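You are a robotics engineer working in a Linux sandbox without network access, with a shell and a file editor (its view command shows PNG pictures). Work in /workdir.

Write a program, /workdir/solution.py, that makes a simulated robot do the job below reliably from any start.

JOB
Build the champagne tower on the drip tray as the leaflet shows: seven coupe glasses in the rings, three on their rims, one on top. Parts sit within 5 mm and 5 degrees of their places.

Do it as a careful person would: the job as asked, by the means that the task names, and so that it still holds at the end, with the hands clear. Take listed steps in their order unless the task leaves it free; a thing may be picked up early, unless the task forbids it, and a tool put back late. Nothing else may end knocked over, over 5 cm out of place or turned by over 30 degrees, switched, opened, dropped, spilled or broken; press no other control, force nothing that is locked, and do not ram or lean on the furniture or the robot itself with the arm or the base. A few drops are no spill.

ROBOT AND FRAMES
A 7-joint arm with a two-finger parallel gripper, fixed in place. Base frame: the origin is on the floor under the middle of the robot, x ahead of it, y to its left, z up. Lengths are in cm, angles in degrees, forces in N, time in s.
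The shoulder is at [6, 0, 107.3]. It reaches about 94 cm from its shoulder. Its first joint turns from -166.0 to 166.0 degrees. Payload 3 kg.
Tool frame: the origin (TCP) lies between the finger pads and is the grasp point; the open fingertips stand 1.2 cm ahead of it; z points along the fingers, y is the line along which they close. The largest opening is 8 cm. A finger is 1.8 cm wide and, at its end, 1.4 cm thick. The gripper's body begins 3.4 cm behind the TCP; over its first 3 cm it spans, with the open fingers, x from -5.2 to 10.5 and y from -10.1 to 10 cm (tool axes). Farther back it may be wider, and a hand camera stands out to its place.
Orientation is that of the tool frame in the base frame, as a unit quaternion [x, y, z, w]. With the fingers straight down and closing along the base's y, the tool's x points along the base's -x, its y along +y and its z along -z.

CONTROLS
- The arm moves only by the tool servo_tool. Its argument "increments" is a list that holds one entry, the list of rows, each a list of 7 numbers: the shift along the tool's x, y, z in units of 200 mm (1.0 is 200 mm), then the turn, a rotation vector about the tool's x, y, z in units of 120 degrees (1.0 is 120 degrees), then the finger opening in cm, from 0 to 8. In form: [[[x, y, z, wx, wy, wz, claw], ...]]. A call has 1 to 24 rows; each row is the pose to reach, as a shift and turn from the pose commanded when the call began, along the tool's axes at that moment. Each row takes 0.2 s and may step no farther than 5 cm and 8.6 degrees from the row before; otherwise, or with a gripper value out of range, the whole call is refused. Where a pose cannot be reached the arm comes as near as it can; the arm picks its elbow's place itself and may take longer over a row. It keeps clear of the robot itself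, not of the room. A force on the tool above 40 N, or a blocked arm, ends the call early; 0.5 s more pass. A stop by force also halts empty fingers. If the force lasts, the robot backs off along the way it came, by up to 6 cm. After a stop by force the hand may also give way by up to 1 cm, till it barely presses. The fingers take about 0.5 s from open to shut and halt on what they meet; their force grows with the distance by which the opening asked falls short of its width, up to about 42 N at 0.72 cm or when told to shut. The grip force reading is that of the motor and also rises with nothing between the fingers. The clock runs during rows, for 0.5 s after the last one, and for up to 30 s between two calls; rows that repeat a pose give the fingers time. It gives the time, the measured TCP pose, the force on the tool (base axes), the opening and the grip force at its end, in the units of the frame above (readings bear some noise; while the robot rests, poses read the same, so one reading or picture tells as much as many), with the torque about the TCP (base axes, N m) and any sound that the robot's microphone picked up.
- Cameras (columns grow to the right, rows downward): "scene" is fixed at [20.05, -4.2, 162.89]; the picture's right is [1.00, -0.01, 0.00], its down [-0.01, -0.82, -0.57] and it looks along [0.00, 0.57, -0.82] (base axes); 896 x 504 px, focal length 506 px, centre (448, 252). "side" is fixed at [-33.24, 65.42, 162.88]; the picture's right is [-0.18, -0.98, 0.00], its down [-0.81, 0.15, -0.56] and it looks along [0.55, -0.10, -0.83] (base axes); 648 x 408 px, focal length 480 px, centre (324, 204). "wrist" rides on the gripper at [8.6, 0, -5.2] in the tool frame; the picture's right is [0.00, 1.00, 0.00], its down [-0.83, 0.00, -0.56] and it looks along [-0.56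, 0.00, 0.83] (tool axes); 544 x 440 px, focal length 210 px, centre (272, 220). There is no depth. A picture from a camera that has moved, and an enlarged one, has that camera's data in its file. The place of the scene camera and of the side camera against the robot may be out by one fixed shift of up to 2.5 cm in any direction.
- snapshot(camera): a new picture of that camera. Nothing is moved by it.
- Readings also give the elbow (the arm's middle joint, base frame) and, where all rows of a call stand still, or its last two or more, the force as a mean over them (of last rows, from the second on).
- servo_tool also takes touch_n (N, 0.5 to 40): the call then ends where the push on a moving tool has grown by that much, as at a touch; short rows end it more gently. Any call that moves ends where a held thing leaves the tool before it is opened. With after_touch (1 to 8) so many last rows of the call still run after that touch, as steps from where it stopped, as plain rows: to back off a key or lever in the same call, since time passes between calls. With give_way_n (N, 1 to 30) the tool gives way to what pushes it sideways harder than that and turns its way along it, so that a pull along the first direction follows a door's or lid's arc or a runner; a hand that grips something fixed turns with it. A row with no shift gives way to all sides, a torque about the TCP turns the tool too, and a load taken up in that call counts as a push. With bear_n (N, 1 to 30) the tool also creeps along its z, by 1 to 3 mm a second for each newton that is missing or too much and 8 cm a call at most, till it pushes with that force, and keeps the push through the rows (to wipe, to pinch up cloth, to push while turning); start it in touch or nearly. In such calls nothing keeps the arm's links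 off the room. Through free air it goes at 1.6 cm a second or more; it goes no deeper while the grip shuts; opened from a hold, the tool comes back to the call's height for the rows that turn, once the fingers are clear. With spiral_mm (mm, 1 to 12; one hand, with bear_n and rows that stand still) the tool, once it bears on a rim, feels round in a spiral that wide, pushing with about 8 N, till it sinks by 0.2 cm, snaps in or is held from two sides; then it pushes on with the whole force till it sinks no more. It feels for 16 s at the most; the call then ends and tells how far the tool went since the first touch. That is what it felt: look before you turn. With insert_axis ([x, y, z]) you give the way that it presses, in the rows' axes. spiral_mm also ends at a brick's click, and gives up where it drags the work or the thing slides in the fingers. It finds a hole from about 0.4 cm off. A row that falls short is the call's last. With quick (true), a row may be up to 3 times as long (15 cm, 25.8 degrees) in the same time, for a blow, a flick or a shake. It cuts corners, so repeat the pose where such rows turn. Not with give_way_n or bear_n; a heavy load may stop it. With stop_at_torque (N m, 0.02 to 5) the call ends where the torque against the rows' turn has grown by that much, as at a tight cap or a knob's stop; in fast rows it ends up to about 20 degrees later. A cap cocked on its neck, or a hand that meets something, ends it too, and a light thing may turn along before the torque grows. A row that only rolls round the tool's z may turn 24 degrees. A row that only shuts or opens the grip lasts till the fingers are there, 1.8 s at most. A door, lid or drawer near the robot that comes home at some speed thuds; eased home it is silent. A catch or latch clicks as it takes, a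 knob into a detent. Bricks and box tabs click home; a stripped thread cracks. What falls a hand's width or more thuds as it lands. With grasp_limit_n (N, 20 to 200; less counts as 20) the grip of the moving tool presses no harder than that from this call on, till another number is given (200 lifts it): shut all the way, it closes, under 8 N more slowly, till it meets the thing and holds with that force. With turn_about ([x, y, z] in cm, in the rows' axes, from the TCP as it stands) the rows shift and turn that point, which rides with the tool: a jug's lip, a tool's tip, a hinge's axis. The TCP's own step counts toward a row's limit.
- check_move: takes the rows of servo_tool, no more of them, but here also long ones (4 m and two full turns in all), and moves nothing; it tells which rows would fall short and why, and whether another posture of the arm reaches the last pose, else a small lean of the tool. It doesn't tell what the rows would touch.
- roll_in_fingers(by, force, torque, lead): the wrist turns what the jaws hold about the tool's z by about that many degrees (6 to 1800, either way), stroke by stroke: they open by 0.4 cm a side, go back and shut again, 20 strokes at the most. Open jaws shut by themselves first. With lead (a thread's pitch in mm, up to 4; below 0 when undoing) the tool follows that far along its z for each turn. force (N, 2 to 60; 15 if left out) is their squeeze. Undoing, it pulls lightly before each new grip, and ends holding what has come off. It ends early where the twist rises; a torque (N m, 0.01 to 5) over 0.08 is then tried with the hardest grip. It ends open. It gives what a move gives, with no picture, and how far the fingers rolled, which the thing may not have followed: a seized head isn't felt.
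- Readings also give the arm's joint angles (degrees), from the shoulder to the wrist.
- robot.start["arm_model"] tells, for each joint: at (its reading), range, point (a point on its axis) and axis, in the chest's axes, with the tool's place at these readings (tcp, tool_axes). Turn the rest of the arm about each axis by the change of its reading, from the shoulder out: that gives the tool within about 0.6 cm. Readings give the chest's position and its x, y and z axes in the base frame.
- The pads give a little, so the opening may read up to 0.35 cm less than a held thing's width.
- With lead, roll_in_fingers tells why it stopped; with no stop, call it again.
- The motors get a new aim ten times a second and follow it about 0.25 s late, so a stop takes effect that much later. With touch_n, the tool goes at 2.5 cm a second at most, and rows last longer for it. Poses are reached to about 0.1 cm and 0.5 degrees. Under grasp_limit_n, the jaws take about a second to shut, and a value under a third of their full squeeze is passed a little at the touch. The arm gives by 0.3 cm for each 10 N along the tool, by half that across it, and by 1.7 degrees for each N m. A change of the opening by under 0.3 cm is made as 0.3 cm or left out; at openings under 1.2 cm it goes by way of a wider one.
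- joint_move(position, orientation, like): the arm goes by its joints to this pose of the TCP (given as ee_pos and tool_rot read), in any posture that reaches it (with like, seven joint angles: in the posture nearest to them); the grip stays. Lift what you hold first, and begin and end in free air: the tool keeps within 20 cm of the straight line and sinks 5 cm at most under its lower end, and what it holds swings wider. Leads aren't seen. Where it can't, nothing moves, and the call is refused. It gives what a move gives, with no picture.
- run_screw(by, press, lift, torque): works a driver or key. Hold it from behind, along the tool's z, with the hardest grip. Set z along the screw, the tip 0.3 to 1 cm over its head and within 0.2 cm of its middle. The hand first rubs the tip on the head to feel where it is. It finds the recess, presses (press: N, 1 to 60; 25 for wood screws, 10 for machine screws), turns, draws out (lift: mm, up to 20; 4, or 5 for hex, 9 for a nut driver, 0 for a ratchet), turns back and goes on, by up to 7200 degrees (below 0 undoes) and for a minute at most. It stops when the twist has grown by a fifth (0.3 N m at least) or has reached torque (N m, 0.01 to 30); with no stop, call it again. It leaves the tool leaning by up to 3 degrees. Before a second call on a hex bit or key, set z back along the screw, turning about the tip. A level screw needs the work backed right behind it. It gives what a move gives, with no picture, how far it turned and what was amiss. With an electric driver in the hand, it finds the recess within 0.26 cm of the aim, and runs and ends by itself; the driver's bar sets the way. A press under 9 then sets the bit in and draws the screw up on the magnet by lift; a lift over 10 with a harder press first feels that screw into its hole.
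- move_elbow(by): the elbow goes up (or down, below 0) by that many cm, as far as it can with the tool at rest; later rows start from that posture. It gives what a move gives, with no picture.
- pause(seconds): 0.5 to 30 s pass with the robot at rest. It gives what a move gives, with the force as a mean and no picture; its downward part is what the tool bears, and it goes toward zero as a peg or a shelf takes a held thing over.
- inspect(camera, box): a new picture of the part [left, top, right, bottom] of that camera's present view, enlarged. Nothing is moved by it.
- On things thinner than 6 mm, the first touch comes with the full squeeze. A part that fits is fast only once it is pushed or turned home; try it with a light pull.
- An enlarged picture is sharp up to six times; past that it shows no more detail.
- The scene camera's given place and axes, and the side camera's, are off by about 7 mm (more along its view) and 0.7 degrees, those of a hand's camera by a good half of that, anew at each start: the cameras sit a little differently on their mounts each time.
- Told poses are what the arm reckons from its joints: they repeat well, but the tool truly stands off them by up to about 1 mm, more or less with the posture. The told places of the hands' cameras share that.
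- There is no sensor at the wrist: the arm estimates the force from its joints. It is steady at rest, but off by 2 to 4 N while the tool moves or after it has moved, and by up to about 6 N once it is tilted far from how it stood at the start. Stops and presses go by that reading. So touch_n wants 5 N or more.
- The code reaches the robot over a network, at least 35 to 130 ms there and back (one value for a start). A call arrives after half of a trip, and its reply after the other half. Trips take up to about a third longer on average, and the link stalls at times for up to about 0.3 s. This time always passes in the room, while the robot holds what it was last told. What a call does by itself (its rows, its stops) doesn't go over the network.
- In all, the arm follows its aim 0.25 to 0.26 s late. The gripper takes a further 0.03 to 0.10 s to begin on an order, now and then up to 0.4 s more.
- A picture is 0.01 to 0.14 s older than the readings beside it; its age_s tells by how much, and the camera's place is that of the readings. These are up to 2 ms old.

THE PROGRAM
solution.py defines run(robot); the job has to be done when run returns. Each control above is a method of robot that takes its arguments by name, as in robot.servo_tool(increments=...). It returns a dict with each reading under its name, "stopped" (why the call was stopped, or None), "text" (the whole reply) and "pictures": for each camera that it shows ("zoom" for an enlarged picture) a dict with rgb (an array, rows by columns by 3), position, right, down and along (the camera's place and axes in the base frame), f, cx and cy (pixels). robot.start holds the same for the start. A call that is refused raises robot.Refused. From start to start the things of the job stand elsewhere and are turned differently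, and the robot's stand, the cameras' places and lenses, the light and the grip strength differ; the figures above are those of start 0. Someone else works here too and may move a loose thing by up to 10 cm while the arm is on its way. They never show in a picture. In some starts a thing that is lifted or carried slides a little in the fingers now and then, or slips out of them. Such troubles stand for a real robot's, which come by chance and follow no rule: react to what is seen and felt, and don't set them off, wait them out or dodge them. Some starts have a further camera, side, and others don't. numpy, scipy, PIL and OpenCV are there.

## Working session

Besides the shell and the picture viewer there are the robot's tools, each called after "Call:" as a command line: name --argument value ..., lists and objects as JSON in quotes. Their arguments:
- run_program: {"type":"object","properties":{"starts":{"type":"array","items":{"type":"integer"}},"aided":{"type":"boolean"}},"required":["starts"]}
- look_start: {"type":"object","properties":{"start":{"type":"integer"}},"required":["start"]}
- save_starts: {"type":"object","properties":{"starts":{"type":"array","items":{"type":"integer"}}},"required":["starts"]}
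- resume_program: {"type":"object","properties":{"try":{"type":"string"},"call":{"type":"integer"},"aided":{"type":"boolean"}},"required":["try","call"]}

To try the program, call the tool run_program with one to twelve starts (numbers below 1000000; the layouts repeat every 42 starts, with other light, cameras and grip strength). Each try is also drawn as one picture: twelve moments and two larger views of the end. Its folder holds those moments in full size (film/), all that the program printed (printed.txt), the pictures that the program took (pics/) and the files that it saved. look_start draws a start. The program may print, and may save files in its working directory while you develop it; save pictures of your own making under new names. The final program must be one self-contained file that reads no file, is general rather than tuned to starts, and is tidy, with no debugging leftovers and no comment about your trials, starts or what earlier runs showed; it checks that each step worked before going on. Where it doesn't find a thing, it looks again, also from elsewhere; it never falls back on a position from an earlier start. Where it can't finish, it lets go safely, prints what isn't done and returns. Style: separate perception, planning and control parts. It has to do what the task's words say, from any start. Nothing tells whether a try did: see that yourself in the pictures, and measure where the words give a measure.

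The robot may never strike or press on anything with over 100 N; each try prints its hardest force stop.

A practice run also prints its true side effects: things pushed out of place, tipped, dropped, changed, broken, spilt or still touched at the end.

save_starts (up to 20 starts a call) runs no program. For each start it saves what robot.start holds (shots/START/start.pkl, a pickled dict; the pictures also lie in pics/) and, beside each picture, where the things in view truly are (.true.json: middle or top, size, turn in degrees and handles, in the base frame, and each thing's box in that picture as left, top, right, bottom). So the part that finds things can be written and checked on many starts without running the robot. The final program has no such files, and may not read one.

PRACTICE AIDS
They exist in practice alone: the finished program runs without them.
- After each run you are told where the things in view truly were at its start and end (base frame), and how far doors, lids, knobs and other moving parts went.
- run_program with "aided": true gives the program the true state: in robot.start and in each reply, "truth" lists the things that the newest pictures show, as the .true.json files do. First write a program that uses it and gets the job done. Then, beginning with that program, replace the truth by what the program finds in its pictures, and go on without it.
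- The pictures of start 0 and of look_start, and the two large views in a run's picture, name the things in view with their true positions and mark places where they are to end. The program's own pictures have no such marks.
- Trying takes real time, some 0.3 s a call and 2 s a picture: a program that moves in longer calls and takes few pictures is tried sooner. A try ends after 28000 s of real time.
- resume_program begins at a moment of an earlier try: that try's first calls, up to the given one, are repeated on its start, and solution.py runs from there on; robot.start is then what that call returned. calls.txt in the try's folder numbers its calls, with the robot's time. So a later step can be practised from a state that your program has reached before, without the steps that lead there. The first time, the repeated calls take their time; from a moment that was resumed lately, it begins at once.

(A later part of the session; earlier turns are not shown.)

```bash
cd /workdir; ls runs | tail -20; for s in 62 64; do echo == $s; wc -l runs/028_start$s/grip.txt; awk '{print $2, $3}' runs/028_start$s/grip.txt | sort | uniq -c; grep -v ' ok' runs/028_start$s/grip.txt; done; cat dev/exp_grip.py
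```

```text
024_start61
025_start62
025_start63
026_start64
026_start65
026_start67
026_start68
026_start70
026_start71
026_start72
026_start73
027_start64
027_start75
027_start76
027_start77
027_start78
027_start80
027_start81
028_start62
028_start64
== 62
120 runs/028_start62/grip.txt
      4 deep SLID
     36 deep ok
      1 deepfirm SLID
     39 deepfirm ok
      1 shallow OUT
     39 shallow ok
6 deepfirm SLID [ 0.    0.   -1.84] 0
26 deep SLID [-0.1   0.   -1.44] 0
41 deep SLID [-0.1   0.   -1.44] 0
62 deep SLID [-0.1   0.   -1.54] 0
68 deep SLID [ 0.    0.   -1.54] 0
76 shallow OUT at 10.6 [ 2.7   8.1  -0.94] 82
== 64
120 runs/028_start64/grip.txt
     40 deep ok
      2 deepfirm SLID
     38 deepfirm ok
      2 shallow OUT
     38 shallow ok
61 shallow OUT at 8.3 [0.   0.2  0.06] 0
63 deepfirm SLID [ 0.    0.   -1.14] 1
87 deepfirm SLID [ 0.    0.   -1.04] 1
103 shallow OUT at 12.5 [ 2.2   7.6  -1.14] 85

# ======== experiment: how secure are different holds ========
def run(robot):
    np.set_printoptions(precision=2,suppress=True,linewidth=200)
    b=Builder(robot); b.survey(); arm=b.arm; P=b.planner; out=open('grip.txt','w'); n=0
    def glasses(): return [t for t in arm.reading['truth'] if t['name']=='coupe glass']
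    def near(p): return min(glasses(),key=lambda t:np.linalg.norm(np.array(t['centre'])-p))
    order=sorted(b.loose,key=lambda f:P.costs(Glass(f),b.feet,GRIPS[:1]).min()+0.1*abs((f-b.tray.centre)@unit(P.leaflet.yaw)-2))
    for foot in order[:9]:
        c=P.costs(Glass(foot),b.feet,GRIPS[:1])[0]
        if np.isinf(c.min()): continue
        yaw=YAWS[c.argmin()]; f0=foot
        try: b.go_over(GRIPS[0].pose(Glass(foot),yaw).shifted(6*UP))
        except Trouble: continue
        while n<N:
            t=near(foot+4.4*UP)
            if t['tilt']>6 or level_distance(t['centre'],f0)>4: break
            foot=np.array([*t['centre'][:2],foot[2]]); name,depth,force,closing=VAR[n%len(VAR)]; n+=1
            pose=GRIPS[0].pose(Glass(foot),yaw).shifted((0.8-depth)*UP); Arm.GRIP_FORCE=force
            try:
                arm.move(pose.shifted(5*UP),pose,speed=0.5); arm.set_fingers(closing); w=arm.width; F=arm.reading['grasp_force']
                arm.move(pose.shifted(13*UP),speed=0.5); t=near(foot+17*UP); d=np.array(t['centre'])-foot-17.4*UP
                if np.linalg.norm(d)>0.3 or t['tilt']>2: print(n,name,'SLID',d,t['tilt'],file=out,flush=True)
                else: print(n,name,'ok',w,F,file=out,flush=True)
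                arm.move(pose.shifted(-min(d[2],0)*UP),speed=0.4)
            except Slip:
                z=arm.pose.place[2]-pose.place[2]; arm.set_fingers(8.); t=near(foot+4.4*UP)
                print(n,name,'OUT at %.1f'%z,np.array(t['centre'])-foot-4.4*UP,t['tilt'],file=out,flush=True); continue
            except Trouble as e: print(n,name,'trouble',e,file=out,flush=True); arm.set_fingers(8.); break
            arm.set_fingers(8.)
        arm.rise_to(foot[2]+30)
        if n>=N: break
```

```bash
cd /workdir; cat src/0_head.py src/4_control.py
```

```text
"""Build a champagne tower of eleven coupes (7 + 3 + 1) on the drip tray.

Perception fits the tray's rings and the glasses' gold rims in the pictures and carves out the
free room; planning picks slots, grips and ways; control moves the arm and checks every step.
Lengths are in cm and angles in degrees. A glass's place is the middle of its foot's underside.
"""
from collections import Counter
from contextlib import suppress
from dataclasses import dataclass, field
from functools import cached_property

import cv2
import numpy as np
from scipy import ndimage
from scipy.optimize import least_squares
from scipy.spatial.transform import Rotation

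UP = np.array([0.0, 0.0, 1.0])

GLASS_HEIGHT = 8.8
GLASS_RADIUS = 3.65
GOLD_HEIGHT = 8.72          # middle line of the gold band
GOLD_RADIUS = 3.53
FOOT_RADIUS = 2.92
FOOT_EDGE = 0.1             # height of the foot's outline
STEM = (1.0, 4.5)           # heights between which the stem is thin
WALL_FLARE = 7.0            # slope of the bowl's wall at the rim
WALL_RADIUS = 3.45
LYING_TILT = 85.0           # of a glass that rests on its rim and its foot

TRAY_RADIUS = 12.9          # heights of the tray count from the table
TRAY_HEIGHT = 1.9
TRAY_FLOOR = 0.5
RING_TOP = 0.93
RING_RADIUS = 3.37
RING_PITCH = 7.6

LEAFLET_WIDTH = 42.0
LEAFLET_DEPTH = 19.5
LEAFLET_HEIGHT = 26.5
LEAFLET_SLOPE = 2.0         # rise of its face for each cm back

TALLEST = 30.0              # room left over the table for things not seen yet
HANGING_DEPTH = 10.0        # room left for things that hang on the wall
HANGING_ABOVE = 17.0
ROOM_HALF = 70              # how far from the tray the room is mapped
ROOM_HEIGHT = 70


class Trouble(Exception):
    """A step did not work as planned."""


class Slip(Trouble):
    def __init__(self):
        super().__init__("the glass has slipped out of the fingers")


def unit(angle):
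    """Level unit vectors with the given headings."""
    a = np.radians(angle)
    return np.stack([np.cos(a), np.sin(a), np.zeros_like(a)], -1)


def heading(vector):
    return np.degrees(np.arctan2(vector[..., 1], vector[..., 0]))


def level_distance(a, b):
    return np.linalg.norm((np.asarray(a) - b)[..., :2], axis=-1)


def without(feet, foot):
    return [other for other in feet if np.linalg.norm(other - foot) > 2.0]


def stands_on(upper, lower):
    return abs(upper[2] - lower[2] - GLASS_HEIGHT) < 1.0 and level_distance(upper, lower) < 1.5 * GLASS_RADIUS


def overlap(foot, other):
    return abs(foot[2] - other[2]) < 1.0 and level_distance(foot, other) < 2 * GLASS_RADIUS


def off_tray(foot, tray):
    return level_distance(foot, tray.centre) > TRAY_RADIUS + 2.0


def wrap(angle, period=360.0):
    return (angle + period / 2) % period - period / 2


def turn(rotation_vector):
    return Rotation.from_rotvec(np.array(rotation_vector, float), degrees=True).as_matrix()


def turning(start, end):
    """The shortest turn from one direction to another."""
    pivot = np.cross(start, end)
    length = np.linalg.norm(pivot)
    return turn(pivot / (length + 1e-12) * np.degrees(np.arctan2(length, start @ end)))


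def turn_vector(matrix):
    return Rotation.from_matrix(matrix).as_rotvec(degrees=True)


def circle(centre, radius, axis=UP, count=60):
    return centre + radius * unit(np.arange(count) * 360.0 / count) @ turning(UP, axis).T


@dataclass(frozen=True, eq=False)
class Tray:
    centre: np.ndarray      # on the table
    yaw: float              # heading of one outer ring

    def rings(self):
        return self.centre + np.vstack([np.zeros(3), RING_PITCH * unit(self.yaw + 60.0 * np.arange(6))])


@dataclass(frozen=True, eq=False)
class Leaflet:
    edge: np.ndarray        # middle of its front edge on the table
    yaw: float              # heading of one who reads it


@dataclass(frozen=True, eq=False)
class Glass:
    foot: np.ndarray
    axis: np.ndarray = field(default_factory=UP.copy)

    @cached_property
    def axes(self):
        """The shortest turn from upright."""
        return turning(UP, self.axis)

    @property
    def tilt(self):
        return float(np.degrees(np.arccos(np.clip(self.axis[2], -1, 1))))

    @property
    def fallen(self):
        return self.tilt > 35.0

    @property
    def top(self):
        return self.foot + GLASS_HEIGHT * self.axis

    @property
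    def middle(self):
        return self.foot + GLASS_HEIGHT / 2 * self.axis

    @property
    def outline(self):
        return self.hoops([(0.0, FOOT_RADIUS), (0.0, 1.0), (6.0, 3.3), (GLASS_HEIGHT, GLASS_RADIUS)], 12)

    @property
    def plumb_foot(self):
        """The foot of an upright glass with the same rim."""
        return self.top - GLASS_HEIGHT * UP

    def hoops(self, sizes, count):
        """So many points on each of some circles round its axis, given as (height, radius)."""
        return np.vstack([circle(self.foot + height * self.axis, radius, self.axis, count) for height, radius in sizes])


def lying(spot, yaw, tilt=LYING_TILT):
    """A glass with the edge of its foot on the table, its middle over the spot and its mouth at this heading."""
    sine, cosine = np.sin(np.radians(tilt)), np.cos(np.radians(tilt))
    return Glass(spot + sine * (FOOT_RADIUS * UP - GLASS_HEIGHT / 2 * unit(yaw)), sine * unit(yaw) + cosine * UP)


def stand_ins(fallen, tray):
    """Feet of upright glasses that together take up the room of the fallen ones."""
    return [np.array([*(glass.foot + height * glass.axis)[:2], tray.centre[2]])
            for glass in fallen for height in (1.5, GLASS_HEIGHT - 2.0)]


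# ---------------------------------------------------------------------------------------------
# Control
# ---------------------------------------------------------------------------------------------

class Arm:
    """Moves the tool through poses and keeps track of the pose that is commanded."""

    ROWS = 24
    GRIP_FORCE = 22.0
    TOUCH_FORCE = 6.0

    def __init__(self, robot, kinematics):
        self.robot, self.kinematics, self.ways = robot, kinematics, kinematics.ways
        self.reading = robot.start
        self.aim = self.pose
        self.opening = 8.0

    @property
    def pose(self):
        return Pose(np.array(self.reading["ee_pos"], float), Rotation.from_quat(self.reading["tool_rot"]).as_matrix())

    @property
    def width(self):
        return float(self.reading["grip_width"])

    def rows(self, poses):
        return [[[*map(float, self.aim.axes.T @ (pose.place - self.aim.place) / 20.0),
                  *map(float, turn_vector(self.aim.axes.T @ pose.axes) / 120.0), float(self.opening)]
                 for pose in poses]]

    def send(self, poses, **options):
        """One call. Tells whether it ran to its end."""
        try:
            self.reading = self.robot.servo_tool(increments=self.rows(poses), **options)
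        except self.robot.Refused as refusal:
            raise Trouble(f"a move was refused ({refusal})") from refusal
        pose, goal = self.pose, poses[-1]
        miss, twist = pose.place - goal.place, turn_vector(goal.axes.T @ pose.axes)
        arrived = not self.reading["stopped"] and np.linalg.norm(miss) < 1.0 and np.linalg.norm(twist) < 4.0
        self.aim = Pose(goal.place + 0.3 * miss, goal.axes @ turn(0.3 * twist)) if arrived else pose
        if "left the tool" in (self.reading["stopped"] or ""):
            raise Slip
        return arrived

    def eased(self, start, goal, speed):
        """Runs of rows from start to goal, each of which begins and ends gently."""
        steps = self.ways.steps(start, goal, 4.5 * speed, 7.8 * speed)
        parts = int(steps // (self.ROWS - 3)) + 1
        count = int(np.ceil(steps / parts + 1.6)) if steps > 0.3 else 1
        pace = np.minimum(1.0, 0.4 * np.minimum(np.arange(count, 0, -1), np.arange(1, count + 1)))
        return [self.ways.between(start, goal, (part + np.cumsum(pace) / pace.sum()) / parts) for part in range(parts)]

    def move(self, *goals, speed=1.0):
        """Go through the goals in free air."""
        calls = [[]]
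        for start, goal in zip((self.aim, *goals), goals):
            for run in self.eased(start, goal, speed):
                if len(calls[-1]) + len(run) > self.ROWS:
                    calls.append([])
                calls[-1] += run
        if len(calls[-1]) < self.ROWS:
            calls[-1].append(goals[-1])
        way = [self.aim]
        for call in calls:
            way += call
            if not self.send(call):
                reason = self.reading["stopped"] or "out of reach"
                self.back_off(way)
                raise Trouble(f"the arm stopped on its way ({reason})")

    def creep(self, *goals):
        """Go through the goals in short legs and keep the elbow up, which a leaning tool would draw aside."""
        for goal in goals:
            for pose in self.ways.sample(self.aim, goal, 9.0, 20.0):
                self.move(pose, speed=0.4)
                if self.drift()[1][0] > 3.0:
                    self.reading = self.robot.move_elbow(by=20.0)
                    self.aim = self.pose

    def back_off(self, way):
        """Return a little along a way that was cut short."""
        reached = np.argmin([self.ways.steps(self.aim, pose, 4.5, 7.8) for pose in way])
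        self.send(self.ways.sample(self.aim, way[max(0, reached - 2)], 1.0, 3.0)[:self.ROWS])

    def can_reach(self, goal):
        """Whether the way to the goal is clear of the robot's own frame."""
        way = self.ways.between(self.aim, goal, np.arange(1, 13) / 12)
        return "every row is in reach" in self.robot.check_move(increments=self.rows(way))["text"]

    def rise_to(self, z):
        """Go straight up to this height, or as far as the arm gets."""
        poses = [self.aim.at_height(height) for height in np.arange(z, self.aim.place[2], -2.0)]
        if poses and (reached := self.kinematics.inverse(poses)[1]).any():
            self.move(poses[reached.argmax()], speed=0.7)

    def feel(self, goal, step):
        """Go slowly to the goal and stop at a touch. Tells whether the goal was reached."""
        count = int(np.clip(np.ceil(np.linalg.norm(goal.place - self.aim.place) / step), 1, self.ROWS))
        return self.send(self.ways.between(self.aim, goal, np.arange(1, count + 1) / count),
                         touch_n=self.TOUCH_FORCE)

    def set_fingers(self, opening):
        self.opening = opening
        self.send([self.aim] * 3, grasp_limit_n=self.GRIP_FORCE)

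    def drift(self):
        """The joint angles that the plans count on here, and how far the elbow and the wrist are from them."""
        (joints,), (reached,) = self.kinematics.inverse([self.aim])
        planned, present = self.kinematics.forward(np.array([joints, self.reading["joint angles"]]))[0]
        return joints, reached * np.linalg.norm(planned - present, axis=1)[3:5]

    def raise_elbow(self):
        """Return to the planned posture. The tool has to be in free air."""
        joints, (elbow_drift, wrist_drift) = self.drift()
        if elbow_drift > 8.0 or wrist_drift > 1.2:
            try:
                self.reading = self.robot.joint_move(
                    position=self.aim.place.tolist(), like=joints.tolist(),
                    orientation=Rotation.from_matrix(self.aim.axes).as_quat().tolist())
            except self.robot.Refused:
                self.reading = self.robot.move_elbow(by=20.0)
            self.aim = self.pose
```

```bash
cd /workdir; cat src/2_poses.py src/3b_plan.py
```

```text
# ---------------------------------------------------------------------------------------------
# Planning: poses and ways
# ---------------------------------------------------------------------------------------------

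def pointing_down(yaw):
    """Axes of the tool with the fingers straight down and the camera's side at this heading."""
    return np.column_stack([unit(yaw), unit(yaw - 90.0), -UP])


@dataclass(frozen=True, eq=False)
class Pose:
    place: np.ndarray
    axes: np.ndarray

    def shifted(self, shift):
        return Pose(self.place + shift, self.axes)

    def at_height(self, z):
        return Pose(np.array([*self.place[:2], z]), self.axes)


class Ways:
    """Ways that swing about the shoulder and never turn the wrist across its stop."""

    WRIST_STOP = 45.0       # heading of the camera's side against the arm that the wrist can't pass

    def __init__(self, shoulder):
        self.shoulder = shoulder

    def wrist_turn(self, yaw, swing):
        return (yaw - swing - self.WRIST_STOP) % 360 + self.WRIST_STOP

    def numbers(self, pose):
        """Heading and distance from the shoulder, height, wrist turn, and the tool's lean."""
        lean = turning(-UP, pose.axes[:, 2])
        yaw, swing = heading(lean.T @ pose.axes[:, 0]), heading(pose.place - self.shoulder)
        return np.array([swing, level_distance(pose.place, self.shoulder), pose.place[2], self.wrist_turn(yaw, swing),
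                         *turn_vector(pointing_down(yaw).T @ pose.axes)])

    def pose(self, numbers):
        swing, distance, z, wrist = numbers[:4]
        place = np.array([*(self.shoulder + distance * unit(swing))[:2], z])
        return Pose(place, pointing_down(swing + wrist) @ turn(numbers[4:]))

    def between(self, start, goal, shares):
        a, b = self.numbers(start), self.numbers(goal)
        return [self.pose(a + (b - a) * share) for share in shares]

    def steps(self, start, goal, shift, angle):
        """How many even steps of at most this shift and angle the way takes."""
        poses = self.between(start, goal, np.linspace(0, 1, 5))
        return 4 * max(max(np.linalg.norm(b.place - a.place) / shift,
                           np.linalg.norm(turn_vector(a.axes.T @ b.axes)) / angle) for a, b in zip(poses, poses[1:]))

    def sample(self, start, goal, shift, angle):
        count = max(1, int(np.ceil(self.steps(start, goal, shift, angle))))
        return self.between(start, goal, np.arange(1, count + 1) / count)



# ---------------------------------------------------------------------------------------------
# Planning: grips, clearances and transfers
# ---------------------------------------------------------------------------------------------

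@dataclass(frozen=True)
class Grip:
    """A hold from above: across the bowl (side 0), or with the bowl's wall between the fingers."""
    side: int
    lean: float             # of the tool, about the line along which the fingers close
    flex: float = -90.0     # least angle of the wrist; near 0 a turning tool swings the elbow aside

    @property
    def opening(self):
        return 2.4 if self.side else 8.0

    @property
    def closing(self):
        return 0.0 if self.side else 6.0

    @property
    def cost(self):
        return 0.4 * abs(self.side) + 0.006 * abs(self.lean) + 0.02 * max(0.0, abs(self.lean) - 35.0)

    def holds(self, width):
        return 0.08 < width < 0.8 if self.side else 6.6 < width < 7.5

    def roll(self, glass, yaws):
        """How far these yaws take the tool off the top of a glass that lies."""
        return np.abs(wrap(yaws - heading(glass.axis) - 180.0 * (self.lean < 0)))

    def pose(self, glass, yaw):
        """The yaw counts as if the glass stood upright.

        A tool that leans far stays short of the glass's middle, which keeps the palm off the rim.
        """
        flat, short = pointing_down(yaw), np.clip((abs(self.lean) - 30.0) / 35.0, 0.0, 0.75)
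        place = (GLASS_HEIGHT - (0.5 if self.side else 0.8)) * UP + self.side * WALL_RADIUS * flat[:, 1]
        place = place + short * (UP - np.sign(self.lean) * flat[:, 0])
        axes = flat @ turn([self.side * WALL_FLARE, 0.0, 0.0]) @ turn([0.0, self.lean, 0.0])
        return Pose(glass.foot + glass.axes @ place, glass.axes @ axes)

    def hover(self, pose):
        """The pose from which the fingers slide down into this one. Their tips are clear of the rim there."""
        closing = pose.axes[:, 1] * (self.side == 0)
        return pose.shifted(4.5 * (UP - closing[2] * closing))


class FootGrip(Grip):
    """A hold on a glass that lies, with the upper edge of its foot between the fingers."""

    def roll(self, glass, yaws):
        return super().roll(glass, yaws - 90.0 * self.side)

    def pose(self, glass, yaw):
        inward = unit(yaw - 90.0 * self.side)
        place = FOOT_EDGE * UP - (FOOT_RADIUS - 0.6) * inward
        axes = np.column_stack([unit(yaw), self.side * UP, inward])
        return Pose(glass.foot + glass.axes @ place, glass.axes @ axes)

    def hover(self, pose):
        return pose.shifted(-4.5 * pose.axes[:, 2])


GRIPS = [Grip(0, lean) for lean in (0, 12, -12, 24, 35, 44, 52)] + [Grip(1, 0), Grip(-1, 0)]
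RIGHTING_GRIPS = [Grip(0, lean, 28.0) for lean in (-35, -45, -52, -58, 50, 57, 65, 75)]
LAYING_GRIPS = [Grip(0, LYING_TILT), Grip(0, -LYING_TILT), FootGrip(1, 0), FootGrip(-1, 0)]
YAWS = np.arange(0.0, 360.0, 5.0)


@dataclass(frozen=True, eq=False)
class Transfer:
    source: Glass
    target: Glass
    grip: Grip
    pick_yaw: float
    place_yaw: float

    @property
    def pick_pose(self):
        return self.grip.pose(self.source, self.pick_yaw)

    @property
    def place_pose(self):
        return self.grip.pose(self.target, self.place_yaw)


@dataclass(frozen=True, eq=False)
class Held:
    """A glass in the fingers, as it was at one pose of the tool."""
    glass: Glass
    pose: Pose

    def at(self, pose):
        rotation = pose.axes @ self.pose.axes.T
        return Glass(pose.place + rotation @ (self.glass.foot - self.pose.place), rotation @ self.glass.axis)


def box_points(low, high):
    """Points on the faces of a box."""
    ticks = [np.linspace(a, b, int((b - a) / 2.2) + 2) for a, b in zip(low, high)]
    points = np.stack(np.meshgrid(*ticks), -1).reshape(-1, 3)
    return points[np.any((points == low) | (points == high), 1)]


def finger_points(opening):
    return np.array([[x, side * (opening / 2 + share * thickness), z] for x in (-0.9, 0.0, 0.9) for side in (-1, 1)
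                     for share in (0, 1) for z, thickness in ((1.2, 1.4), (-0.8, 1.8), (-3.0, 2.5))])


def glass_gap(points, feet):
    """The distance of points from the nearest glass."""
    gap = np.full(points.shape[:-1], 99.0)
    for foot in feet:
        out, above = level_distance(points, foot) - GLASS_RADIUS, points[..., 2] - foot[2] - GLASS_HEIGHT
        depth = np.minimum(np.maximum(out, above), 0)
        gap = np.minimum(gap, np.hypot(np.maximum(out, 0), np.maximum(above, 0)) + depth)
    return gap


class Space:
    """Rates poses by how clear the arm stays: below 0 is too close, 1 is at ease."""

    HAND = np.vstack([box_points((-2.3, -10.3, -10.0), (2.3, 10.3, -3.4)),
                      box_points((-5.2, -3.3, -10.0), (10.5, 3.3, -3.4))])
    BASE_RADIUS = 9.0

    def __init__(self, kinematics, tray, room):
        self.kinematics = kinematics
        grid = plane(tray.centre, ROOM_HALF, 1.0)
        self.origin = grid[0, 0]
        base = level_distance(grid, kinematics.shoulder)[..., None] < self.BASE_RADIUS
        base = base & (tray.centre[2] + np.arange(ROOM_HEIGHT) < kinematics.shoulder[2] + self.BASE_RADIUS)
        self.gaps = ndimage.distance_transform_edt(~(room | base)) - 0.5

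    def room_gap(self, points):
        return ndimage.map_coordinates(self.gaps, np.moveaxis(points - self.origin, -1, 0), order=1, mode="nearest")

    def arm_balls(self, joints):
        """Balls that cover the wrist and the forearm: middles and radii."""
        points, axes, _, tool_axes = self.kinematics.forward(joints)
        elbow, wrist, flange = points[:, 3], points[:, 4], points[:, 6]
        balls = [(flange - length * tool_axes[:, :, 2], 5.0) for length in (3, 8, 13)]
        balls += [(wrist + length * axes[:, 5], 5.5) for length in (-1.5, 3.5)]
        balls += [(wrist + share * (elbow - wrist) + aside * axes[:, 5], 6.0)
                  for share, aside in ((0.15, 4.0), (0.3, 3.0), (0.45, 0.0), (0.6, 0.0), (0.8, 0.0), (1.0, 0.0))]
        return np.stack([middle for middle, _ in balls], 1), np.array([radius for _, radius in balls])

    def ease(self, poses, grip, feet, load=None):
        """The load is what the hand carries, as points in the tool's frame."""
        joints, reached = self.kinematics.inverse(poses)
        ease = np.full(len(poses), -9.0)
        if not reached.any():
            return ease
        _, _, places, axes = self.kinematics.forward(joints[reached])
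        parts = [(finger_points(grip.opening), 0.6), (self.HAND, 0.8)] + ([] if load is None else [(load, 1.5)])
        parts = [(places[:, None] + points @ axes.transpose(0, 2, 1), 0.0, least) for points, least in parts]
        parts.append((*self.arm_balls(joints[reached]), 3.0))
        ease[reached] = np.min([np.minimum(glass_gap(points, feet) - radii - least,
                                           (self.room_gap(points) - radii - 0.3) / 3.7).min(1)
                                for points, radii, least in parts], 0)
        bend = np.minimum(joints[:, 3] - Kinematics.LEAST_BEND, joints[:, 5] - grip.flex)
        return np.minimum(ease, np.minimum(bend / 20.0, 1.0))


def seating(pose, glass, target):
    """The pose that stands the glass, held so at the given pose, upright on the target."""
    righting = glass.axes.T if glass.tilt > 1.5 else np.eye(3)
    return Pose(target + righting @ (pose.place - glass.foot), righting @ pose.axes)


def overhead_pose(kinematics, point):
    """A pose from which the hand camera looks straight down from the point, or from as near it as it gets."""
    swing, wanted = heading(point - kinematics.shoulder), level_distance(point, kinematics.shoulder) - 4.0
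    poses = [kinematics.ways.pose(np.array([swing, distance, point[2], 350.0, 0.0, 35.0, 0.0]))
             for distance in sorted(np.arange(20.0, 90.0, 2.0), key=lambda distance: abs(distance - wanted))]
    joints, reached = kinematics.inverse(poses)
    return poses[np.argmax(reached & (joints[:, 1] > -60) & (joints[:, 3] > 56))]


class Planner:
    """Chooses the order of the places, and for each one a glass, a grip and a way."""

    def __init__(self, space, tray, leaflet, shunned):
        """Poses near the shunned ones, at which something went wrong, are the last to be chosen."""
        self.space, self.tray, self.leaflet, self.shunned = space, tray, leaflet, shunned
        self.ways = space.kinematics.ways

    def slots(self):
        """The tower's places in the leaflet's order. The outer rings end where the hand has most room."""
        centre, *outer = self.tray.rings() + TRAY_FLOOR * UP
        last = np.argmin([self.costs(Glass(ring), [centre, *outer]).min() + 0.01 * ring @ unit(self.leaflet.yaw)
                          for ring in outer])
        front = self.leaflet.yaw + 180.0
        front += wrap(self.tray.yaw + 30.0 - front, 60.0)
        second = centre + GLASS_HEIGHT * UP + RING_PITCH / np.sqrt(3) * unit(front + np.array([120.0, 240.0, 0.0]))
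        return [centre, *outer[last + 1:], *outer[:last + 1], *second, centre + 2 * GLASS_HEIGHT * UP]

    def wrist_turns(self, glass):
        return self.ways.wrist_turn(YAWS, heading(glass.top - self.ways.shoulder))

    def costs(self, glass, feet, grips=GRIPS):
        """What it costs to hold a glass that is so placed, for each grip and yaw; infinite where it can't be done."""
        rows, off_middle = [], np.abs(self.wrist_turns(glass) - Ways.WRIST_STOP - 180.0)
        for grip in grips:
            poses = [grip.pose(glass, yaw) for yaw in YAWS]
            ease = self.space.ease(poses, grip, without(feet, glass.foot))
            cost = grip.cost + (1 - ease) ** 2 + 0.1 * (1 - ease) / np.maximum(ease, 0.01)
            for bad in self.shunned:
                if np.linalg.norm(bad.place - poses[0].place) < 2 * GLASS_RADIUS:
                    twists = turn_vector(bad.axes.T @ np.array([pose.axes for pose in poses]))
                    cost += np.clip(1.5 - np.linalg.norm(twists, axis=1) / 40.0, 0.0, None)
            if glass.fallen:
                roll = grip.roll(glass, YAWS)
                cost = np.where(roll < 21.0, cost + 0.02 * roll, np.inf)
            rows.append(np.where((ease > 0) & (off_middle < 162.0), cost + 0.001 * off_middle, np.inf))
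        return np.array(rows)

    def route(self, start, goal, grip, feet, heights, load=None):
        """The upper corners of the first roomy way that rises, swings over and sinks, or else of the roomiest."""
        best, enough = (0.0, None), min(0.35, 0.8 * self.space.ease([start, goal], grip, []).min())
        for z in heights[heights >= goal.place[2]]:
            up, over = start.at_height(z), goal.at_height(z)
            shafts = self.ways.sample(start, up, 3.0, 10.0) + self.ways.sample(goal, over, 3.0, 10.0)
            ease = min(self.space.ease(shafts, grip, []).min() + 0.1,
                       self.space.ease([up, *self.ways.sample(up, over, 2.0, 8.0)], grip, feet, load).min())
            if ease > best[0]:
                best = (ease, (up, over))
            if ease > max(enough, 0.0):
                break
        return best[1]

    def empty_route(self, start, goal, feet):
        """The corners of a way for the open hand: straight there, or else by way of the tray."""
        heights = self.tray.centre[2] + np.array([34.0, 38.0, 30.0, 26.0, 22.0, 18.0, 15.0])
        if direct := self.route(start, goal, GRIPS[0], feet, heights):
            return direct
        facing = pointing_down(heading(self.tray.centre - self.ways.shoulder) + Ways.WRIST_STOP + 180.0)
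        first = self.route(start, Pose(self.tray.centre, facing).at_height(heights.min()), GRIPS[0], feet, heights)
        second = first and self.route(first[1], goal, GRIPS[0], feet, heights)
        return second and first + second

    def loaded_route(self, start, goal, grip, glass, feet):
        """The lowest clear way for the glass that the hand holds at the start."""
        heights = max(start.place[2], goal.place[2]) + np.arange(3.0, 34.0, 2.0)
        return self.route(start, goal, grip, feet, heights, (glass.outline - start.place) @ start.axes)

    def transfers(self, sources, targets, feet, grips=GRIPS):
        """Cheap transfers between (glass, costs) pairs that have a clear way, the cheapest first."""
        choices = []
        for source, pick_costs in sources:
            for target, place_costs in targets:
                twist = np.abs(self.wrist_turns(source)[:, None] - self.wrist_turns(target))
                total = pick_costs[:, :, None] + place_costs[:, None, :] + 0.002 * twist
                for grip, costs in zip(grips, total):
                    i, j = np.unravel_index(costs.argmin(), costs.shape)
                    if np.isfinite(costs[i, j]):
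                        choices.append((costs[i, j], Transfer(source, target, grip, YAWS[i], YAWS[j])))
        for _, choice in sorted(choices, key=lambda pair: pair[0])[:16]:
            others = without(feet, choice.source.foot)
            if self.loaded_route(choice.pick_pose, choice.place_pose, choice.grip, choice.source, others):
                yield choice

    def best_transfer(self, sources, targets, feet, grips=GRIPS):
        return next(self.transfers(sources, targets, feet, grips), None)

    def free_spots(self, spots, feet, grips=GRIPS):
        """Those of the spots on the table at which a glass is easily fetched later, as (glass, costs) pairs."""
        return [(glass, self.costs(glass, feet, grips)) for glass in map(Glass, spots)
                if glass_gap(glass.foot, feet) > GLASS_RADIUS + 1.0 and not self.is_awkward(glass)]

    def righting(self, glass, feet, spots):
        """A transfer that stands a fallen glass on a free spot, or None."""
        costs = self.costs(glass, feet, RIGHTING_GRIPS)
        if np.isinf(costs).all():
            return None
        return self.best_transfer([(glass, costs)], self.free_spots(spots, feet, RIGHTING_GRIPS), feet, RIGHTING_GRIPS)

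    def laying(self, glass, feet, spots):
        """A transfer that lays a fallen glass along the table on a spot where it can be stood up, or None."""
        costs = self.costs(glass, feet, LAYING_GRIPS)
        if np.isinf(costs).all():
            return None
        targets = []
        for upright, standing_costs in self.free_spots(spots, feet, RIGHTING_GRIPS):
            for yaw in self.leaflet.yaw + np.array([45.0, 90.0, 135.0, 225.0, 270.0, 315.0]):
                target = lying(upright.foot, yaw)
                ends = np.array(stand_ins([target], self.tray))
                if off_tray(target.top, self.tray) and glass_gap(ends, feet).min() > GLASS_RADIUS + 1.0:
                    later = (self.costs(target, feet, RIGHTING_GRIPS).min(1) + standing_costs.min(1)).min()
                    targets.append((target, self.costs(target, feet, LAYING_GRIPS) + later))
        return next((transfer for transfer in self.transfers([(glass, costs)], targets, feet, LAYING_GRIPS)
                     if self.righting(transfer.target, feet, spots)), None)

    def rescue(self, glass, feet, spots):
        """The next transfer that a fallen glass needs, or None. It can't be lifted from under another one."""
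        if glass_gap(glass.outline, feet).min() < -0.3:
            return None
        return self.righting(glass, feet, spots) or self.laying(glass, feet, spots)

    def clearing(self, glass, standing, others, spots):
        """A transfer that takes a glass which is in the way farther from a fallen one, or None.

        If that glass stands in the tower, the tower comes down to it from the top.
        """
        def distance(foot):
            return level_distance(foot, glass.middle)

        def removal(foot):
            far = [spot for spot in spots if distance(spot) > max(16.0, distance(foot) + 3.0)]
            targets = [(target, costs - 0.02 * distance(target.foot)) for target, costs in self.free_spots(far, feet)]
            return self.best_transfer([(Glass(foot), self.costs(Glass(foot), feet))], targets, feet)

        nearest, feet = sorted(standing, key=distance), standing + others + stand_ins([glass], self.tray)
        blocker = next((foot for count, foot in enumerate(nearest, 1)
                        if self.rescue(glass, nearest[count:] + others, spots)), None)
        if blocker is None:
            return None
        if off_tray(blocker, self.tray):
            return removal(blocker)
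        uncovered = [foot for foot in standing
                     if not off_tray(foot, self.tray) and not any(stands_on(upper, foot) for upper in standing)]
        uncovered.sort(key=lambda foot: level_distance(foot, blocker) - 3.0 * foot[2])
        return next(filter(None, map(removal, uncovered)), None)

    def next_transfer(self, slot, loose, fallen, built, spots):
        """Fallen and awkward glasses go first, while the tower is low: to the slot, or to a free spot on the table.

        While they can't be taken, the glasses near them go first, if need be out of the tower.
        """
        standing = loose + built
        for glass in fallen:
            others = stand_ins([other for other in fallen if other is not glass], self.tray)
            transfer = self.rescue(glass, standing + others, spots) or self.clearing(glass, standing, others, spots)
            if transfer:
                return transfer
        if any(glass_gap(glass.outline, [slot]).min() < 0.3 for glass in fallen):
            return None
        feet = standing + stand_ins(fallen, self.tray)
        sources = [(glass, self.costs(glass, feet)) for glass in map(Glass, loose)]
        direct = [(Glass(slot), self.costs(Glass(slot), feet))]
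        astray = [(glass, costs) for glass, costs in sources if overlap(glass.foot, slot)]
        if astray:
            return self.best_transfer(astray, direct if len(astray) == 1 else self.free_spots(spots, feet), feet)
        awkward = [(glass, costs) for glass, costs in sources if self.is_awkward(glass)]
        waiting = [glass.top for glass in fallen] + [glass.top for glass, _ in awkward]
        blocking = [(glass, costs + 0.04 * min((level_distance(glass.foot, top) for top in waiting), default=0.0))
                    for glass, costs in sources]
        return (self.best_transfer(awkward, direct, feet)
                or awkward and self.best_transfer(awkward, self.free_spots(spots, feet), feet)
                or self.best_transfer(blocking, direct, feet))

    def is_awkward(self, glass):
        """Whether the upright hand is ill at ease at this glass, whichever way it turns."""
        return self.costs(glass, [], GRIPS[:1]).min() > 0.45
```

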